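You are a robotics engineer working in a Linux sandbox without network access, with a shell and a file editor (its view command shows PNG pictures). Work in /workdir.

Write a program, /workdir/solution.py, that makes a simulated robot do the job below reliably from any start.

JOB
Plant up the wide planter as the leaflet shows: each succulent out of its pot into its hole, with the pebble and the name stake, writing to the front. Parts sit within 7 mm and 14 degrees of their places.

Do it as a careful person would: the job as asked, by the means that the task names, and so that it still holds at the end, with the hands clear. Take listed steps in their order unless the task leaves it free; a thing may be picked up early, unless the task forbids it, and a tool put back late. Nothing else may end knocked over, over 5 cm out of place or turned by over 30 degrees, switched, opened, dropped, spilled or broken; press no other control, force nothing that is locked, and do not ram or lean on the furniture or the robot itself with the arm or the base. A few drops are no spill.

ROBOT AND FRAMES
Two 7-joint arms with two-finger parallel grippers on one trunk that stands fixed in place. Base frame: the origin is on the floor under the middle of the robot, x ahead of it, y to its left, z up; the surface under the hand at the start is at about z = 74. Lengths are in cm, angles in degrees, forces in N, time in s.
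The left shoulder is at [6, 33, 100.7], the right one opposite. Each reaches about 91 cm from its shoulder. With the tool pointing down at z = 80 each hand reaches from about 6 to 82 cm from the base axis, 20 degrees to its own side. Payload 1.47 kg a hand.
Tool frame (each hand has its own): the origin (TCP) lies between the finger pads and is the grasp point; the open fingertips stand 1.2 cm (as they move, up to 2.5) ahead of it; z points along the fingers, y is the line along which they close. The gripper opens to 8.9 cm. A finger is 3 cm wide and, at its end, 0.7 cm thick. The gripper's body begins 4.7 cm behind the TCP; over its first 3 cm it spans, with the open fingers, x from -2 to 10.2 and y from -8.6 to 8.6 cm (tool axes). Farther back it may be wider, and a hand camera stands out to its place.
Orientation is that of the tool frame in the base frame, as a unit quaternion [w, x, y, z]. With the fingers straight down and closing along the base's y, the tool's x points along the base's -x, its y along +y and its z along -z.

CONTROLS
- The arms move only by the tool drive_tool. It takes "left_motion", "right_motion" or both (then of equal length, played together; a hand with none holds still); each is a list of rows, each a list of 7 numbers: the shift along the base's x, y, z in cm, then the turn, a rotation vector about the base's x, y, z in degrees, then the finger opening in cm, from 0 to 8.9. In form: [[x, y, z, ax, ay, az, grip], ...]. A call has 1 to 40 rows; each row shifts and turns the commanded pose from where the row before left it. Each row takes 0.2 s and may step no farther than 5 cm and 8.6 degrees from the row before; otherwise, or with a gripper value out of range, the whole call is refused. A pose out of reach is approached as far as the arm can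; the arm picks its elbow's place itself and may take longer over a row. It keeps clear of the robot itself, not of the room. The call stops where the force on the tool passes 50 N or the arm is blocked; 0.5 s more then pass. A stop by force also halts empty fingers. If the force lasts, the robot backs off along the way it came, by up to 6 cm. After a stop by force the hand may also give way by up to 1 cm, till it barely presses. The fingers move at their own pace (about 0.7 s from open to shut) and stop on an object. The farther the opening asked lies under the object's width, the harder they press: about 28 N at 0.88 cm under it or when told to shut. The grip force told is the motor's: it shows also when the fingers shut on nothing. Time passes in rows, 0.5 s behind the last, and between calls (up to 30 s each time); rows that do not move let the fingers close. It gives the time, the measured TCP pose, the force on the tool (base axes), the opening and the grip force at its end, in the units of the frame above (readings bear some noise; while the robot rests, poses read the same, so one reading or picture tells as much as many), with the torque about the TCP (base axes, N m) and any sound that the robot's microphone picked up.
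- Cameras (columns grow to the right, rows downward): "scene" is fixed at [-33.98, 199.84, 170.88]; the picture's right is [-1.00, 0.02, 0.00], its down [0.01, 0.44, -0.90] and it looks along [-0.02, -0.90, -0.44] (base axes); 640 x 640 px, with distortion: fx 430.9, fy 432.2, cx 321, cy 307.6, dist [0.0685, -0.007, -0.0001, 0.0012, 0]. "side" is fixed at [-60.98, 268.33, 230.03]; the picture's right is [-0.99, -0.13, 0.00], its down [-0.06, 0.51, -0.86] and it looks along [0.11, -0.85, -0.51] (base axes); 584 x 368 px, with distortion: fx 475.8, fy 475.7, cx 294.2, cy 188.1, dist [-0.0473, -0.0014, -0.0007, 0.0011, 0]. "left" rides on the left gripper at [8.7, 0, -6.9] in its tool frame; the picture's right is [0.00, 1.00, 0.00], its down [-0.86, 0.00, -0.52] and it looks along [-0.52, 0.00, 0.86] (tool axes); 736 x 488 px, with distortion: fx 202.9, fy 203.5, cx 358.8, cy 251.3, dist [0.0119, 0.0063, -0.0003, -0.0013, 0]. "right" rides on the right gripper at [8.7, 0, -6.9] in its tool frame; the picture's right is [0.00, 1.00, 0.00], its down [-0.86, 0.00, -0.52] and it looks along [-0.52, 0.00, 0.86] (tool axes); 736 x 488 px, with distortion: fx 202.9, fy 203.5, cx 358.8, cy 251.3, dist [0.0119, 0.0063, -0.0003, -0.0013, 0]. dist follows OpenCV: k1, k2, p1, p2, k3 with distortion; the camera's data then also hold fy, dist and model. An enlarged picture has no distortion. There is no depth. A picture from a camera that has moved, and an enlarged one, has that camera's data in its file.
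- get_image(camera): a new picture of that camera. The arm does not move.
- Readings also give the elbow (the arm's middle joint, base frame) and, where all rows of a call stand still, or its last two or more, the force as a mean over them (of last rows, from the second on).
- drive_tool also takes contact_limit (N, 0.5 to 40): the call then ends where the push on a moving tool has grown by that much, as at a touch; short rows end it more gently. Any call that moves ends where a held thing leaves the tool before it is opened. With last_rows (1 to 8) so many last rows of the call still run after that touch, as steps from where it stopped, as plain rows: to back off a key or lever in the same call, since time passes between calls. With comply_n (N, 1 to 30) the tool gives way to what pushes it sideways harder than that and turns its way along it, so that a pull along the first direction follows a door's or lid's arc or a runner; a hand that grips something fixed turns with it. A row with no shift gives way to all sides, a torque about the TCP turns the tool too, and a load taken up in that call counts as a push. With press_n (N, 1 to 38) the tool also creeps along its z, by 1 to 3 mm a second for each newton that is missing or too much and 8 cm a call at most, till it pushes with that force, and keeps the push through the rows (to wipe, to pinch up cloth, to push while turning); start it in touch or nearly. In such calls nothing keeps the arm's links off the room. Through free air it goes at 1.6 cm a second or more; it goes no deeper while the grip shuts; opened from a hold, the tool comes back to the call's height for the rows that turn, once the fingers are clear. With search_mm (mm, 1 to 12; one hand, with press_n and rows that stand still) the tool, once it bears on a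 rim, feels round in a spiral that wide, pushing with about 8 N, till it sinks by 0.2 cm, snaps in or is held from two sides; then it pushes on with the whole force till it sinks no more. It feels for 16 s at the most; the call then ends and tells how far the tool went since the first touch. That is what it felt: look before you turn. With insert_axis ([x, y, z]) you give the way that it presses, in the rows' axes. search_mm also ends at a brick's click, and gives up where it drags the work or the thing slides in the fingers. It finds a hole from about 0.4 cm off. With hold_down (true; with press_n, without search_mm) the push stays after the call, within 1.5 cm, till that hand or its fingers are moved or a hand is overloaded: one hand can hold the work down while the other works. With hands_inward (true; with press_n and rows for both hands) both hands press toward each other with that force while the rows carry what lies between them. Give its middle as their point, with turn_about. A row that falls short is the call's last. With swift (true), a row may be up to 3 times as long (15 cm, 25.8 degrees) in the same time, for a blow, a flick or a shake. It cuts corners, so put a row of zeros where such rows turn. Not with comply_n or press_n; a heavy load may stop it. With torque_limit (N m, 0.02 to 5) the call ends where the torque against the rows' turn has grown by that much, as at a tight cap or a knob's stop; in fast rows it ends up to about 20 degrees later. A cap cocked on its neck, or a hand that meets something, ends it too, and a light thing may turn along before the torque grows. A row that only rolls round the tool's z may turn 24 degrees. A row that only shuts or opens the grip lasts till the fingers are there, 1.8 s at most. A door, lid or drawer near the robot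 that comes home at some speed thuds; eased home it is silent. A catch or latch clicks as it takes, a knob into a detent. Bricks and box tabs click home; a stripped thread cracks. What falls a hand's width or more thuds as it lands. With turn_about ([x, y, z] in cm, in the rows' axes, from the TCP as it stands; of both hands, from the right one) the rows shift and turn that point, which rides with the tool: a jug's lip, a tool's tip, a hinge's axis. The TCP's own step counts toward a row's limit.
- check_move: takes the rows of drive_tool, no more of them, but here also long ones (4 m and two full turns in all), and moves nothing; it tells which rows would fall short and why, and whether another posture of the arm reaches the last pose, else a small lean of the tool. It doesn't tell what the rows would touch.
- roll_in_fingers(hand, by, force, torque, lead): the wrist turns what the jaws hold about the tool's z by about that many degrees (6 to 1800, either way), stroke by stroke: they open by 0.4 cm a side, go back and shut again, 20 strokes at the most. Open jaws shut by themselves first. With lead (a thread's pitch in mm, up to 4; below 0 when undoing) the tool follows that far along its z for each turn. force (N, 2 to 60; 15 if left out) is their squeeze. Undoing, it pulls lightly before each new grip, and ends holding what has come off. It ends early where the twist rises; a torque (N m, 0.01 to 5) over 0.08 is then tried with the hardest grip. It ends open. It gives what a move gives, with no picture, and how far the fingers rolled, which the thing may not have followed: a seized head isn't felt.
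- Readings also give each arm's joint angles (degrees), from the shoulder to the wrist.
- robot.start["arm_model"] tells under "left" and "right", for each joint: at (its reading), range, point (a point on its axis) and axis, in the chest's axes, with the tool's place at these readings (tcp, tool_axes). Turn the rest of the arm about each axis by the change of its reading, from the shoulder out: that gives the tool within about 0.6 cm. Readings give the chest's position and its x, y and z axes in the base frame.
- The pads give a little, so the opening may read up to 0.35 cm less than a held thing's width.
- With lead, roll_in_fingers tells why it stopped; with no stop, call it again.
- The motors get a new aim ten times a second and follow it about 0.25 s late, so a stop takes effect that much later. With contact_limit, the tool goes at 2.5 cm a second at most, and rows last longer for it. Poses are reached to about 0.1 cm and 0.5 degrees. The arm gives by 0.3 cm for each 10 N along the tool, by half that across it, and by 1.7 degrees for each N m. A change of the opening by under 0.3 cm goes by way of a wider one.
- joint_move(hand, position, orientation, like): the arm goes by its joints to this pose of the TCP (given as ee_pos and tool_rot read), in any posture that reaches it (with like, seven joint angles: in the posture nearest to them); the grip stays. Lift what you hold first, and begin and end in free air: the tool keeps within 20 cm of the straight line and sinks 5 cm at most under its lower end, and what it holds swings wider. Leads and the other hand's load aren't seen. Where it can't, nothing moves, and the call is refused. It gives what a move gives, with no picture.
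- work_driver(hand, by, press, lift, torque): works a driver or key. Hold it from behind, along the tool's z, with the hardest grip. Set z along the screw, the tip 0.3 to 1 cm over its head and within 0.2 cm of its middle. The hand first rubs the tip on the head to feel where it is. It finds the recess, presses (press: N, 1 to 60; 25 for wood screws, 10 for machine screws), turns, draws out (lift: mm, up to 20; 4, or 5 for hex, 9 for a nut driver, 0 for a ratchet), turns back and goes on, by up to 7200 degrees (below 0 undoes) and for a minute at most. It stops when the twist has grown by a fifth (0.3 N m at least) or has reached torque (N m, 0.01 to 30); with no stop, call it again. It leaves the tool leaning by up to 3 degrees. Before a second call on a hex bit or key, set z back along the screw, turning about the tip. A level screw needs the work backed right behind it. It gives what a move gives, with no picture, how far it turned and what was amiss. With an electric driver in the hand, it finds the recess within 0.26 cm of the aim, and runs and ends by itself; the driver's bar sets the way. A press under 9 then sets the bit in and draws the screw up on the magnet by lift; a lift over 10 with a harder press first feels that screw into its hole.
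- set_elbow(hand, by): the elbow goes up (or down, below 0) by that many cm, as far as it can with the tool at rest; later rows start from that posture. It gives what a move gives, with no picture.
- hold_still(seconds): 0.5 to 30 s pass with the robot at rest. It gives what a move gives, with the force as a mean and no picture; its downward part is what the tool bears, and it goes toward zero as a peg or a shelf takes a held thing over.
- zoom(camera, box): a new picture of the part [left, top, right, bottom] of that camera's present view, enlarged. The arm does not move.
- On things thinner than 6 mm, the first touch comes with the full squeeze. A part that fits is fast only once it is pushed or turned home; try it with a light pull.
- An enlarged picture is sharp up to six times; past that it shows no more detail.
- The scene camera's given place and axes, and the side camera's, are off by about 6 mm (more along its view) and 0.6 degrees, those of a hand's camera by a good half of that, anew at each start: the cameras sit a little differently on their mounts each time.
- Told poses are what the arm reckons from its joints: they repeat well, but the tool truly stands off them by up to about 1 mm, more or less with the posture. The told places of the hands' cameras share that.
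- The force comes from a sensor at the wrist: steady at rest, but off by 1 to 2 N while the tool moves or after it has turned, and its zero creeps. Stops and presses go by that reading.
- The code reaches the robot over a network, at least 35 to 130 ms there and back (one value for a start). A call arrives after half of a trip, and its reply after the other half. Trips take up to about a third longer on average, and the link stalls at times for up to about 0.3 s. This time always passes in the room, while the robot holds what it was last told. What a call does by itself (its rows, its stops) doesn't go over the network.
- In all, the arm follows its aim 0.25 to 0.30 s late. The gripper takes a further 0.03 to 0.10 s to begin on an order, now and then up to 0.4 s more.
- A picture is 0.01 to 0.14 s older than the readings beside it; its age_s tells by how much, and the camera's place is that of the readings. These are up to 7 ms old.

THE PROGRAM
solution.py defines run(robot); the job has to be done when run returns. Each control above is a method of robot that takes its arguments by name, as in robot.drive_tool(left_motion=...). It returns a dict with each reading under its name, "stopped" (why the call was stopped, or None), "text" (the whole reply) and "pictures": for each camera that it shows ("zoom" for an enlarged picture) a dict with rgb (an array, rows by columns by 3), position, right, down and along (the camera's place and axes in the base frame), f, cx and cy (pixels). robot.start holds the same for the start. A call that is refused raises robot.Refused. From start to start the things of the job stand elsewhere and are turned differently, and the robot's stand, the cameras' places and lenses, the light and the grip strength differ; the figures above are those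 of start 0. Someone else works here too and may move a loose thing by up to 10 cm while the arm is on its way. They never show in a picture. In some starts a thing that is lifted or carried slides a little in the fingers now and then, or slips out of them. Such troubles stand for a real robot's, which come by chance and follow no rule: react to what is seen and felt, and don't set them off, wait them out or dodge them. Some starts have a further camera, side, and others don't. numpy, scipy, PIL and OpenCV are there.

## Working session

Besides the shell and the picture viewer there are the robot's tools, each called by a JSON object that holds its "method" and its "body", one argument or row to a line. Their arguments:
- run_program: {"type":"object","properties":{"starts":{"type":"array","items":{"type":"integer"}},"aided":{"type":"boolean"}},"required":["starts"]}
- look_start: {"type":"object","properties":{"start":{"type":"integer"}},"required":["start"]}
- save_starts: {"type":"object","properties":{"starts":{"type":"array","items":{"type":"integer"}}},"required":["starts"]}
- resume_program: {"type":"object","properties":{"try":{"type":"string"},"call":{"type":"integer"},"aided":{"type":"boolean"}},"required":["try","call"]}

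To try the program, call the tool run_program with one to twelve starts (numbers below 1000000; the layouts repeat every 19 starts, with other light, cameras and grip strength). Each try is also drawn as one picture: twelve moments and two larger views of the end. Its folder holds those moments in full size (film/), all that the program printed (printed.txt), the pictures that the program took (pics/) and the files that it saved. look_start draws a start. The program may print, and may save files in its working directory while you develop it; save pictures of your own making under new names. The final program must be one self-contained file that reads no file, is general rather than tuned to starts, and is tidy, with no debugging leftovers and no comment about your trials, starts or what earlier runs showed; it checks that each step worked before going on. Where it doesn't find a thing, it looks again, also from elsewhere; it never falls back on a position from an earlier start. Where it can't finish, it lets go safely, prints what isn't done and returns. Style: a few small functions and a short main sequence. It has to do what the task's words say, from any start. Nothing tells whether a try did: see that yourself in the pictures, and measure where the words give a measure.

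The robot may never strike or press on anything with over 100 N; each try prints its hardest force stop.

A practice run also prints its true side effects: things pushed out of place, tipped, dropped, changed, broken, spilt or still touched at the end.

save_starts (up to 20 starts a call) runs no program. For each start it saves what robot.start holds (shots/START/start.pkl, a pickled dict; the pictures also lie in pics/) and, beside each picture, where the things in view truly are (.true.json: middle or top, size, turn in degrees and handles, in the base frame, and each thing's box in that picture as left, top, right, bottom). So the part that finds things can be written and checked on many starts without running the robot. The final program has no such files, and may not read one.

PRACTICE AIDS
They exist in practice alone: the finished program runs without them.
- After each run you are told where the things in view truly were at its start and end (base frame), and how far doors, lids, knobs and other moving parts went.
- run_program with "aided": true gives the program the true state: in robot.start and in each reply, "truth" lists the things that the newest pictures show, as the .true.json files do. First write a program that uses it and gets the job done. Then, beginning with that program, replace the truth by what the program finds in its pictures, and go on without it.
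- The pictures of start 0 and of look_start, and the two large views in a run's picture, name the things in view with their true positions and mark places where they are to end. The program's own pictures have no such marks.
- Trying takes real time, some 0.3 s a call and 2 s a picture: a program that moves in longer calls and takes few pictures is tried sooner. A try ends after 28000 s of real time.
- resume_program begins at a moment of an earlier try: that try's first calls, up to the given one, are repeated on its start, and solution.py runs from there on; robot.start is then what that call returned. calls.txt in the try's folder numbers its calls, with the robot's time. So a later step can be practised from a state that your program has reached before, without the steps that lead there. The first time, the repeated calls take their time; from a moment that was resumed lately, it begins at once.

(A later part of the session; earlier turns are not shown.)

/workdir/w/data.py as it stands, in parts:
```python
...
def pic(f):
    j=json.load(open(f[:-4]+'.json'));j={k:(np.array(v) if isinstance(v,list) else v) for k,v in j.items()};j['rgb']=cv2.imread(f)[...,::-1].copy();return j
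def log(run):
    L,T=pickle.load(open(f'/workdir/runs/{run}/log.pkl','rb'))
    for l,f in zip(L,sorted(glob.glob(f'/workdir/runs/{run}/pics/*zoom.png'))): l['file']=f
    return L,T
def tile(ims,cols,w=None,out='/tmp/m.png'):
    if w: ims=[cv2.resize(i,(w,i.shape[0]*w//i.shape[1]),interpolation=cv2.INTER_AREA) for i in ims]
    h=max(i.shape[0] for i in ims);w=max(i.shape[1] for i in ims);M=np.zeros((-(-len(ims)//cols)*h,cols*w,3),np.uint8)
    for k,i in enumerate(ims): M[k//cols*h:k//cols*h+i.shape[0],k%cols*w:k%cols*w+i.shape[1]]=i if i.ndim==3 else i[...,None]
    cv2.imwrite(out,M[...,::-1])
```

View /tmp/m.png

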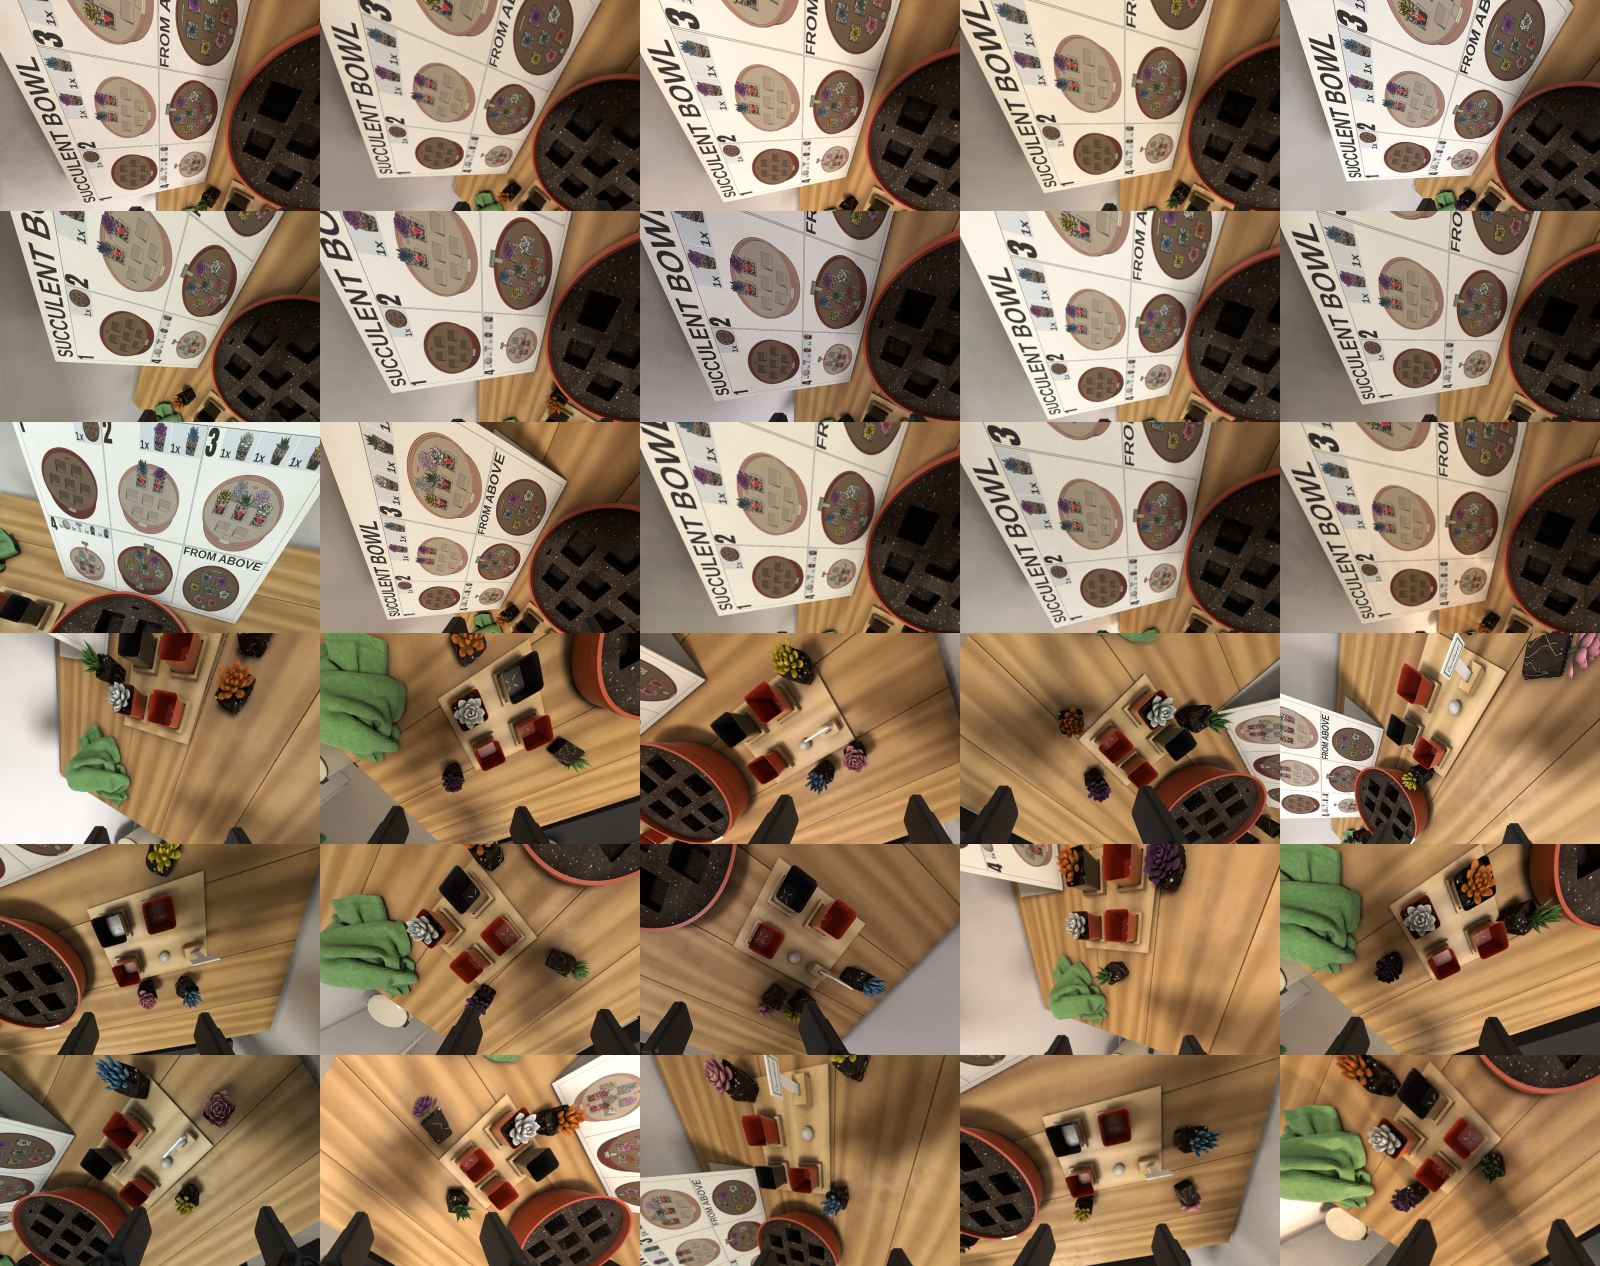

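```bash
cd /workdir && ls && ls w w/src runs && cat w/src/a_core.py && cat w/src/b_arm.py
```

```text
pics
runs
shots
solution.py
start0
w
runs:
002_start0
003_start0
004_start0
005_start5
005_start9
006_start0
007_start0
007_start1
007_start11
007_start12
007_start13
007_start2
007_start4
007_start6
007_start7
007_start8
008_start10
008_start14
008_start15
008_start16
008_start18
008_start2
008_start3
008_start6

w:
ba.py
base.py
cam.py
collect.py
data.py
fing.py
fk.py
mont.py
mount0.npy
src
t.py

w/src:
a_core.py
b_arm.py
"""Plants up the succulent bowl as its leaflet shows.

Lengths are in cm and angles in degrees; a pose is a 4 x 4 matrix in the base frame.
"""
import itertools

import cv2
import numpy as np
from scipy import ndimage
from scipy.optimize import least_squares, linear_sum_assignment, minimize
from scipy.spatial import cKDTree
from scipy.spatial.transform import Rotation

BENCH = 74.0
X, Y, Z = np.eye(3)


class Trouble(Exception):
    """A step did not work."""


# ---------------------------------------------------------------- geometry

def pose(shift=(0, 0, 0), turn=(0, 0, 0)):
    """A pose from a position and a rotation vector."""
    out = np.eye(4)
    out[:3, :3] = cv2.Rodrigues(np.radians(np.asarray(turn, float)))[0]
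    out[:3, 3] = shift
    return out


def spin(axis, angle):
    return pose(turn=np.multiply(axis, angle))


def raised(frame, height):
    return pose(height * Z) @ frame


def carry(frame, points):
    """Points given in a frame, seen from outside it."""
    return np.asarray(points) @ frame[:3, :3].T + frame[:3, 3]


def unit(v):
    return v / np.maximum(np.linalg.norm(v, axis=-1, keepdims=True), 1e-9)


def distance(a, b):
    return np.linalg.norm(np.subtract(a, b), axis=-1)


def angle_between(a, b):
    return np.degrees(np.arccos(np.clip((unit(a) * unit(b)).sum(-1), -1, 1)))


def corner_angle(a, b, opposite):
    """The angle between sides a and b of a triangle."""
    return np.degrees(np.arccos(np.clip((a ** 2 + b ** 2 - opposite ** 2) / (2 * a * b), -1, 1)))


def bearing(v):
    return np.degrees(np.arctan2(v[..., 1], v[..., 0]))


def heading(angle):
    return spin(Z, angle)[:3, 0]


def wrap(angle, period=360):
    return (angle + period / 2) % period - period / 2


def swing(a, b):
    """The shortest rotation vector that takes direction a to direction b."""
    return unit(np.cross(a, b)) * angle_between(a, b)


def turn_between(a, b):
    """The rotation vector, in base axes, that takes pose a to pose b."""
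    return Rotation.from_matrix(b[:3, :3] @ a[:3, :3].T).as_rotvec(degrees=True)


def grid(*axes):
    return np.stack(np.meshgrid(*axes, indexing="ij"), -1)


def ring(radius, z, count=12):
    return np.array([radius * heading(360 * k / count) + z * Z for k in range(count)])


# ---------------------------------------------------------------- arms

DOWN = spin(Y, 180)
UPPER_ARM, UPPER_ARM_BEND, FOREARM, FOREARM_BEND, WRIST_OFFSET, HAND = 29.8, 10.2, 35.1, 12.7, 7.6, 24.7
OPEN = 8.8
CLEAR_HEIGHT = BENCH + 18
HAND_OUTLINE = np.vstack([grid([-2, 2], [-8.6, 8.6], [-5]).reshape(-1, 3), ring(5.5, 1),
                          grid([11], [-4, 4], [-5, -11]).reshape(-1, 3), ring(10, -HAND - 3)])


def tool_pose(position, yaw, lean=(0, 0, 0)):
    """The tool pointing down, turned about the vertical and then leant by a rotation vector."""
    return pose(position, lean) @ spin(Z, yaw) @ DOWN


def fingertip(opening):
    """How far the fingertips stand ahead of the TCP."""
    return np.interp(opening, [0, 2.4, 4.4, 6.5, 7.8, 8.9], [2.45, 2.5, 2.38, 2.02, 1.62, 1.2])


def finger_boxes(opening):
    """One finger and its links as (low, high) boxes in the tool frame; the other is its mirror image in y."""
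    inner, tip = opening / 2, fingertip(opening)
    return np.array([[[-1.5, inner, tip - 1.3], [1.5, inner + 0.7, tip]],
                     [[-1.5, inner, tip - 3.7], [1.5, inner + 1.3, tip - 1.3]],
                     [[-1.5, inner - 0.2, tip - 5.0], [1.5, inner + 1.8, tip - 3.7]],
                     [[-1.6, inner - 1.5, tip - 6.5], [1.6, inner + 3.2, tip - 5.0]],
                     [[-1.6, 0, tip - 10], [1.6, inner + 4.8, tip - 6.5]]])


class Arm:
    """One arm with its gripper and its camera."""

    def __init__(self, robot, name):
        self.robot, self.name = robot, name
        self.side = 1 if name == "left" else -1
        self.shoulder = np.add(robot.start["chest position"], robot.start["arm_model"][name]["point"][1])
        self.home = tool_pose(self.shoulder + [32, 0, -2], 180, -15 * Y)
        self.other = None
        self.grip = OPEN
        self.read(robot.start)
        self.lens = robot.start["pictures"][name]
        self.mount = np.linalg.inv(self.tool) @ camera_pose(self.lens)
        self.mount_error = np.eye(4)
        self.tint = np.zeros(2)
        self.bench_end = self.side * np.inf

    def read(self, reply):
        w, *xyz = reply[self.name + "_tool_rot"]
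        self.tool = pose(reply[self.name + "_ee_pos"], Rotation.from_quat([*xyz, w]).as_rotvec(degrees=True))
        self.opening = reply[self.name + "_opening"]
        self.force = np.array(reply[self.name + "_force"])
        self.joints = np.array(reply[self.name + "_joint angles"])
        return reply

    def posture(self, tools):
        """The seven joint angles that reach each tool pose with the elbow straight up."""
        tools = np.reshape(tools, (-1, 4, 4))
        along = tools[:, :3, 2]
        flange = tools[:, :3, 3] - HAND * along - self.shoulder
        offset = unit(flange * [1, 1, 0])
        for _ in range(5):
            wrist = flange - WRIST_OFFSET * offset
            stretch, outward = np.linalg.norm(wrist, axis=1), unit(wrist * [1, 1, 0])
            slope = angle_between(wrist, Z)
            dip = np.radians(slope + corner_angle(stretch, FOREARM, UPPER_ARM) + FOREARM_BEND)[:, None]
            forearm = outward * np.sin(dip) + Z * np.cos(dip)
            offset = unit(forearm - along * (forearm * along).sum(1, keepdims=True))
        sideways = np.cross(Z, outward)
        twist = np.degrees(np.arctan2((along * sideways).sum(1), (along * np.cross(sideways, forearm)).sum(1)))
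        roll = bearing(np.einsum("nij,ni->nj", tools[:, :3, :3], offset))
        return np.c_[-self.side * bearing(wrist), slope - corner_angle(stretch, UPPER_ARM, FOREARM) - UPPER_ARM_BEND,
                     0 * roll, 180 - corner_angle(UPPER_ARM, FOREARM, stretch) + UPPER_ARM_BEND + FOREARM_BEND,
                     -self.side * twist, angle_between(forearm, along), self.side * roll]

    def strain(self, tools):
        """How awkward each tool pose is: about 0 when easy, infinite when out of reach or beyond the bench."""
        _, _, _, elbow, twist, bend, roll = abs(self.posture(tools)).T
        outline = np.reshape(tools, (-1, 4, 4))[:, 1] @ np.c_[HAND_OUTLINE, np.ones(len(HAND_OUTLINE))].T
        allowed = ((elbow > 44) & (elbow < 168) & (twist < 85) & (bend > 15) & (roll < 160)
                   & ((self.side * (outline - self.bench_end)).max(1) < 0))
        excess = np.array([(75 - elbow) / 30, (35 - bend) / 20, (twist - 50) / 30, (roll - 110) / 40])
        return np.where(allowed, np.maximum(excess, 0).sum(0), np.inf)

    def coordinates(self, tool):
        """Position, lean and yaw, the yaw counted so that the wrist never passes its stop."""
        lean = swing(-Z, tool[:3, 2])
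        yaw = bearing(-(pose(turn=-lean) @ tool)[:3, 0])
        joints = self.posture(tool)[0]
        middle = 180 + self.side * (joints[6] - joints[0])
        return np.r_[tool[:3, 3], lean, middle + wrap(yaw - middle)]

    def path(self, goal, step, turn_step):
        """Tool poses along the straight line to the goal."""
        a, b = self.coordinates(self.tool), self.coordinates(goal)
        turn = distance(a[3:6], b[3:6]) + abs(a[6] - b[6])
        count = int(max(distance(a[:3], b[:3]) / step, turn / turn_step)) + 1
        return [tool_pose(c[:3], c[6], c[3:6]) for c in np.linspace(a, b, count + 1)]

    def is_at(self, goal, shift=0.6, turn=3):
        return distance(self.tool[:3, 3], goal[:3, 3]) < shift and np.linalg.norm(turn_between(self.tool, goal)) < turn

    def drive(self, rows, **options):
        """Plays the rows; tells whether they ran to their end."""
        for first in range(0, len(rows), 40):
            motion = [[*map(float, row), float(self.grip)] for row in rows[first:first + 40]]
            if self.read(self.robot.drive_tool(**{self.name + "_motion": motion}, **options))["stopped"]:
                return False
        return True

    def move(self, goal, step=3.0, **options):
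        """Moves straight to a goal nearby; tells whether the tool arrived."""
        tools = self.path(goal, step, min(8, 4 * step))
        rows = [np.r_[b[:3, 3] - a[:3, 3], turn_between(a, b)] for a, b in zip(tools, tools[1:])]
        return self.drive(rows, **options) and self.is_at(goal)

    def swing_to(self, goal):
        """Moves by the joints, which keeps the elbow up and away from the walls."""
        *xyz, w = Rotation.from_matrix(goal[:3, :3]).as_quat().tolist()
        try:
            reply = self.robot.joint_move(hand=self.name, position=goal[:3, 3].tolist(), orientation=[w, *xyz],
                                          like=self.posture(goal)[0].tolist())
        except self.robot.Refused:
            return self.move(goal)
        return not self.read(reply)["stopped"]

    def travel(self, goal, height=CLEAR_HEIGHT):
        """Goes up to the height, across, and down to the goal; tells whether the tool arrived."""
        start, over = [raised(tool, max(height - tool[2, 3], 0)) for tool in (self.tool, goal)]
        return ((self.is_at(start) or self.move(start))
                and all(self.swing_to(tool) for tool in self.path(over, 18, 140)[1:])
                and (self.is_at(goal) or self.move(goal)))

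        self.grip = min(opening, OPEN)
        self.drive([np.zeros(6)])

    def park(self):
        """Goes out of the other arm's way."""
        if not self.is_at(self.home):
            self.travel(self.home)

    def viewpoint(self, target, eye):
        """A reachable tool pose that sees the target past the fingers, the camera as near to eye as it gets."""
        for back in range(0, 40, 2):
            place = eye + back * unit((self.shoulder + 45 * X - 10 * self.side * Y - eye) * [1, 1, 0])
            lean_axis = unit(np.cross(place - self.shoulder, Z))
            tools = np.array([tool_pose(place, yaw, lean * lean_axis)
                              for yaw in range(0, 360, 15) for lean in range(0, 60, 10)]) @ pose(-self.mount[:3, 3])
            sight = (np.linalg.inv(tools @ self.mount) @ np.r_[target, 1])[:, :3]
            aside = angle_between(sight * [0.7, 1, 1], np.array([0, -0.25, 1]))
            cost = self.strain(tools) + (aside / 25) ** 2 + abs(self.posture(tools)[:, 6] - self.joints[6]) / 150
            cost[aside > 28] = np.inf
            if np.isfinite(cost.min()):
                return tools[cost.argmin()]
        raise Trouble("no place to look from")

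    def snap(self, target=None, radius=10):
        """A picture of the whole view, or enlarged to what lies within the radius of the target."""
        size = np.array(self.lens["rgb"].shape[1::-1])
        middle, half = size / 2, size / 2
        if target is not None:
            sight = carry(np.linalg.inv(self.tool @ self.mount @ self.mount_error), target)
            half = half * np.clip(self.lens["f"] * radius / sight[2] / half[1], 1 / 6, 1)
            middle = self.lens["f"] * sight[:2] / sight[2] + [self.lens["cx"], self.lens["cy"]]
            middle = np.clip(middle, half, size - half)
        box = np.r_[middle - half, middle + half].round().astype(int).tolist()
        return View(self.robot.zoom(camera=self.name, box=box)["pictures"]["zoom"], self)

    def look(self, target, offset, radius):
        """Pictures the target from the given offset, whose x counts away from the shoulder."""
        self.other.park()
        self.travel(self.viewpoint(target, target + carry(spin(Z, bearing(target - self.shoulder)), offset)))
        if self.grip < OPEN:
            self.set_grip(OPEN)
        return self.snap(target, radius)
```

```bash
cd /workdir && cat w/collect.py && cat w/data.py && cat w/cam.py && cat w/ba.py
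```

```text
def camera_pose(picture):
    axes = Rotation.from_matrix(np.array([picture["right"], picture["down"], picture["along"]]).T)
    return pose(picture["position"], axes.as_rotvec(degrees=True))
LOG = []
class View:
    def __init__(self, pic, arm):
        LOG.append(dict(tag=TAG[0], arm=arm.name, tool=arm.tool, opening=arm.opening, joints=arm.joints, post=[float(x[0]) for x in arm.posture(arm.tool)]))
TAG = ['']
def run(robot):
    import pickle
    arms = [Arm(robot, 'left'), Arm(robot, 'right')]
    T = {t['name']: t for t in robot.start['truth']}
    z0 = robot.zoom
    class P:
        def __getattr__(s, k):
            def f(**kw):
                try: r = getattr(robot, k)(**kw)
                except robot.Refused as e: print('REFUSED', TAG, e); raise
                T.update({t['name']: t for t in r.get('truth', [])})
                if r['stopped'] or 'out of reach' in r['text']: print(k, TAG, r['stopped'], [l[-90:] for l in r['text'].split('\n') if 'reach' in l])
                return r
            return f
    P.Refused = robot.Refused
    for a in arms: a.robot = P()
    arms[0].other, arms[1].other = arms[::-1]
    for a in arms:
        a.swing_to(a.home); TAG[0] = 'home'; a.snap()
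    c = np.array(T['wide planter']['centre']); c[2] = 80.6
    for a in arms:
        a.bench_end = c[1] + 62 * a.side
        TAG[0] = 'cal'
        for off in ([-16, -12, 22], [-16, 12, 22], [0, 12, 20], [0, -12, 20], [-2, 0, 28]):
            a.look(c, off, 14.5)
        TAG[0] = 'leaflet'
        a.look(c + [27, 0, 5], [-25, 0, 22], 20)
        TAG[0] = 'side'
        s = c + [-2, 31 * a.side, -3]
        for off in ([-18, 0, 28], [-4, 14, 28], [-4, -14, 28], [8, 0, 28]):
            a.look(s, off, 22)
        for n, t in list(T.items()):
            if any(k in n for k in ('pot', 'planter', 'leaflet', 'board', 'shirt')) or (t['centre'][1] - c[1]) * a.side < 0 or abs(t['centre'][2] - 78) > 3 or t['centre'][0]<30: continue
            TAG[0] = n
            s = np.array([*t['centre'][:2], 78])
            for off in ([-9, 13, 22], [-9, -13, 22], [7, 0, 22]):
                a.look(s, off, 9)
        a.park()
    pickle.dump((LOG, T), open('log.pkl', 'wb'))
import pickle,glob,json,cv2,numpy as np,os
RUNS=['007_start0','007_start1','008_start2','007_start4','005_start5','007_start7','007_start8','005_start9','008_start10','007_start11','007_start12','007_start13','008_start14','008_start16','008_start18']
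def pic(f):
    j=json.load(open(f[:-4]+'.json'));j={k:(np.array(v) if isinstance(v,list) else v) for k,v in j.items()};j['rgb']=cv2.imread(f)[...,::-1].copy();return j
def log(run):
    L,T=pickle.load(open(f'/workdir/runs/{run}/log.pkl','rb'))
    for l,f in zip(L,sorted(glob.glob(f'/workdir/runs/{run}/pics/*zoom.png'))): l['file']=f
    return L,T
def tile(ims,cols,w=None,out='/tmp/m.png'):
    if w: ims=[cv2.resize(i,(w,i.shape[0]*w//i.shape[1]),interpolation=cv2.INTER_AREA) for i in ims]
    h=max(i.shape[0] for i in ims);w=max(i.shape[1] for i in ims);M=np.zeros((-(-len(ims)//cols)*h,cols*w,3),np.uint8)
    for k,i in enumerate(ims): M[k//cols*h:k//cols*h+i.shape[0],k%cols*w:k%cols*w+i.shape[1]]=i if i.ndim==3 else i[...,None]
    cv2.imwrite(out,M[...,::-1])
import numpy as np, cv2, json, glob
from scipy.spatial.transform import Rotation as Rot
class V:
    def __init__(s, f):
        j=json.load(open(f[:-4]+'.json')); s.bgr=cv2.imread(f); s.name=f
        s.o0=np.array(j['position']); s.C0=Rot.from_matrix(np.array([j['right'],j['down'],j['along']]).T).as_matrix()
        s.f=np.array([j['f'],j.get('fy',j['f'])]); s.c=np.array([j['cx'],j['cy']]); s.fix(np.zeros(6))
    def fix(s,e):
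        s.o=s.o0+s.C0@e[:3]; s.C=s.C0@Rot.from_rotvec(e[3:],degrees=True).as_matrix(); return s
    def proj(s,P):
        v=(np.asarray(P)-s.o)@s.C; return s.c+s.f*v[...,:2]/v[...,2:]
    def ray(s,uv):
        uv=np.asarray(uv,float); d=np.concatenate([(uv-s.c)/s.f,np.ones(uv.shape[:-1]+(1,))],-1)@s.C.T; return d/np.linalg.norm(d,axis=-1,keepdims=True)
    def onz(s,uv,z):
        d=s.ray(uv); return s.o+d*((z-s.o[2])/d[...,2:])
    def plane(s,O,A,B,w,h,res):
        u,v=np.meshgrid(np.arange(-w*res,w*res+1)/res,np.arange(-h*res,h*res+1)/res)
        uv=s.proj(np.array(O)+u[...,None]*np.array(A)+v[...,None]*np.array(B)).astype(np.float32)
        return cv2.remap(s.bgr,uv[...,0],uv[...,1],cv2.INTER_LINEAR)
    def ortho(s,O,w,res): return s.plane(O,[0,-1,0],[-1,0,0],w,w,res)
def tri(obs):
    A=np.zeros((3,3));b=np.zeros(3)
    for v,uv in obs:
        d=v.ray(uv);M=np.eye(3)-np.outer(d,d);A+=M;b+=M@v.o
    return np.linalg.solve(A,b)
from cam import *
from scipy.optimize import least_squares
from scipy.spatial import cKDTree
D='../runs/004_start0/pics/'
vs=[('R',n) for n in (25,27,29,32,34,36)]+[('L',n) for n in (59,61,64,66,69,72,74)]
vs=[(h,V(D+'%03d_zoom.png'%n)) for h,n in vs]
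c=np.array([59.5,-6.5,81.2])
for h,v in vs:
    g=cv2.cvtColor(v.bgr,cv2.COLOR_BGR2GRAY).astype(np.float32)
    sc=v.f[0]/np.linalg.norm(v.o-v.onz([368,243],81))
    s=max(.9,0.05*sc)
    d=cv2.GaussianBlur(g,(0,0),s)-cv2.GaussianBlur(g,(0,0),3*s)
    y,x=np.nonzero((d==cv2.dilate(d,np.ones((7,7))))&(d>14))
    k=(x>0)&(y>0)&(x<735)&(y<485);x,y=x[k],y[k]
    uv=np.c_[x+.5*(d[y,x-1]-d[y,x+1])/(d[y,x-1]+d[y,x+1]-2*d[y,x]),y+.5*(d[y-1,x]-d[y+1,x])/(d[y-1,x]+d[y+1,x]-2*d[y,x])]
    v.uv=uv[np.linalg.norm(v.onz(uv,81.2)-c,axis=1)<11.3]
ref=vs[6][1]
def pts(x):
    return [v.fix(x[:6] if h=='L' else x[6:12]).onz(v.uv,x[12])[:,:2] for h,v in vs]
x=np.r_[np.zeros(12),81.2]
for it in range(4):
    P=pts(x);M=[]
    for i,p in enumerate(P):
        d=(P[6][None]-p[:,None]).reshape(-1,2);d=d[np.linalg.norm(d,axis=1)<1.5]
        n=cKDTree(d).query_ball_point(d,.12,return_length=True);sh=d[n.argmax()]
        dist,j=cKDTree(P[6]).query(p+sh);k=dist<.2;M.append((np.nonzero(k)[0],j[k]))
    def res(x):
        P=pts(x);S=np.zeros_like(P[6]);N=np.zeros(len(S))
        for p,(a,b) in zip(P,M): np.add.at(S,b,p[a]);np.add.at(N,b,1)
        S/=N[:,None]
        res.per=[(p[a]-S[b]) for p,(a,b) in zip(P,M)]
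        return np.r_[np.concatenate(res.per).ravel()/.03,x[:12]/.4]
    x=least_squares(res,x,loss='soft_l1').x
    print(x.round(3),[len(a) for a,b in M])
res(x)
for r in res.per: print(np.median(r,0).round(3),r.std(0).round(3))
np.save('mount0.npy',x)
ims=[v.ortho([59.5,-6.5,x[12]],14,36).astype(float) for h,v in vs[6:]]
im=np.median(ims,0); im=(255*(im/255)**.6).astype(np.uint8)
for k in range(-14,15):
    for j in range(-14,15): cv2.circle(im,(504+36*k,504+36*j),1,(0,255,0) if k%5 or j%5 else (255,0,255),-1)
cv2.imwrite('/tmp/m.png',im)
g=np.median(ims,0).mean(2)
def edges(p):
    d=np.gradient(cv2.GaussianBlur(p[None],(0,0),1)[0]);a=abs(d)
    return [(round((504-(i+.5*(a[i-1]-a[i+1])/(a[i-1]+a[i+1]-2*a[i])))/36,2).item(),int(d[i]*3)) for i in range(1,len(a)-1) if a[i]>a[i-1] and a[i]>=a[i+1] and a[i]>1.8]
for X in (0,6.6,-6.6,10.6,-10.6): print('x',X,edges(np.median(g[int(504-36*X)-5:int(504-36*X)+6],0)))
for Y in (0,3.6,-3.6,7.2): print('y',Y,edges(np.median(g[:,int(504-36*Y)-15:int(504-36*Y)+16],1)))
```

```bash
cd /workdir/w && cat > t.py <<'E'
from data import *
L,T=log('007_start0')
print([ (i,l['tag'][:6],l['arm'][0]) for i,l in enumerate(L)])
tile([pic(L[i]['file'])['rgb'] for i in (0,1,2,6,8,11)],2,736)
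for n,t in T.items(): print(n,t['centre'],t['size'],t.get('yaw'),t.get('tilt'),t.get('foot_top_z'))
E
python t.py
```

```text
[(0, 'home', 'l'), (1, 'home', 'r'), (2, 'cal', 'l'), (3, 'cal', 'l'), (4, 'cal', 'l'), (5, 'cal', 'l'), (6, 'cal', 'l'), (7, 'leafle', 'l'), (8, 'side', 'l'), (9, 'side', 'l'), (10, 'side', 'l'), (11, 'side', 'l'), (12, 'white ', 'l'), (13, 'white ', 'l'), (14, 'white ', 'l'), (15, 'copper', 'l'), (16, 'copper', 'l'), (17, 'copper', 'l'), (18, 'purple', 'l'), (19, 'purple', 'l'), (20, 'purple', 'l'), (21, 'dwarf ', 'l'), (22, 'dwarf ', 'l'), (23, 'dwarf ', 'l'), (24, 'cal', 'r'), (25, 'cal', 'r'), (26, 'cal', 'r'), (27, 'cal', 'r'), (28, 'cal', 'r'), (29, 'leafle', 'r'), (30, 'side', 'r'), (31, 'side', 'r'), (32, 'side', 'r'), (33, 'side', 'r'), (34, 'pink e', 'r'), (35, 'pink e', 'r'), (36, 'pink e', 'r'), (37, 'blue c', 'r'), (38, 'blue c', 'r'), (39, 'blue c', 'r'), (40, 'golden', 'r'), (41, 'golden', 'r'), (42, 'golden', 'r'), (43, 'name s', 'r'), (44, 'name s', 'r'), (45, 'name s', 'r'), (46, 'river ', 'r'), (47, 'river ', 'r'), (48, 'river ', 'r')]
white ghost plant [64.2, 24.8, 79.4] [4.7, 4.5, 8.4] -89.0 0 [75.2, 83.6]
coppertone sedum [45.3, 19.5, 78.2] [4.4, 5.0, 8.4] -105.0 0 [74.0, 82.4]
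purple aeonium [45.6, 11.9, 78.2] [5.1, 5.2, 8.3] -94.0 0 [74.0, 82.3]
dwarf aloe [72.9, 19.7, 78.6] [4.9, 4.3, 9.2] 90.0 0 [74.0, 83.2]
pink echeveria [43.6, -40.2, 76.4] [5.0, 5.3, 8.3] -83.0 85 [73.3, 79.4]
blue chalk senecio [63.9, -38.6, 79.7] [4.4, 4.5, 9.0] -90.0 0 [75.2, 84.2]
golden sedum [60.5, -46.1, 79.1] [4.6, 4.5, 8.4] 161.0 0 [74.9, 83.3]
name stake [55.2, -44.5, 79.7] [4.4, 0.3, 9.6] -90.0 3 [74.9, 84.5]
river pebble [55.0, -38.0, 76.0] [2.4, 2.4, 2.2] -90.0 0 [74.9, 77.1]
golden sedum nursery pot [55.0, -29.5, 77.8] [5.1, 5.1, 5.8] -90.0 0 [74.9, 80.7]
blue chalk senecio nursery pot [64.0, -38.5, 77.8] [5.1, 5.1, 5.8] -90.0 0 [74.9, 80.7]
three-pot board [59.5, -36.5, 75.7] [23.0, 18.0, 3.5] -90.0 0 [74.0, 77.5]
pink echeveria nursery pot [64.0, -29.5, 77.8] [5.1, 5.1, 5.8] -90.0 0 [74.9, 80.7]
dwarf aloe nursery pot [55.4, 15.5, 77.8] [5.1, 5.1, 5.8] -89.0 0 [74.9, 80.7]
wide planter [59.5, -6.5, 77.9] [26.2, 26.2, 7.9] -90.0 0 [74.0, 81.9]
purple aeonium nursery pot [55.3, 24.5, 77.8] [5.1, 5.1, 5.8] -89.0 0 [74.9, 80.7]
white ghost plant nursery pot [64.2, 24.7, 77.8] [5.1, 5.1, 5.8] -89.0 0 [74.9, 80.7]
coppertone sedum nursery pot [64.4, 15.7, 77.8] [5.1, 5.1, 5.8] -89.0 0 [74.9, 80.7]
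four-pot board [59.9, 20.1, 75.1] [18.0, 18.0, 2.3] -89.0 0 [74.0, 76.3]
planting leaflet [86.8, -3.4, 87.3] [42.0, 19.3, 26.5] -90.0 0 [74.0, 100.5]Traceback (most recent call last):
  File "/workdir/w/t.py", line 5, in <module>
    for n,t in T.items(): print(n,t['centre'],t['size'],t.get('yaw'),t.get('tilt'),t.get('foot_top_z'))
                                              ~^^^^^^^^
KeyError: 'size'
```

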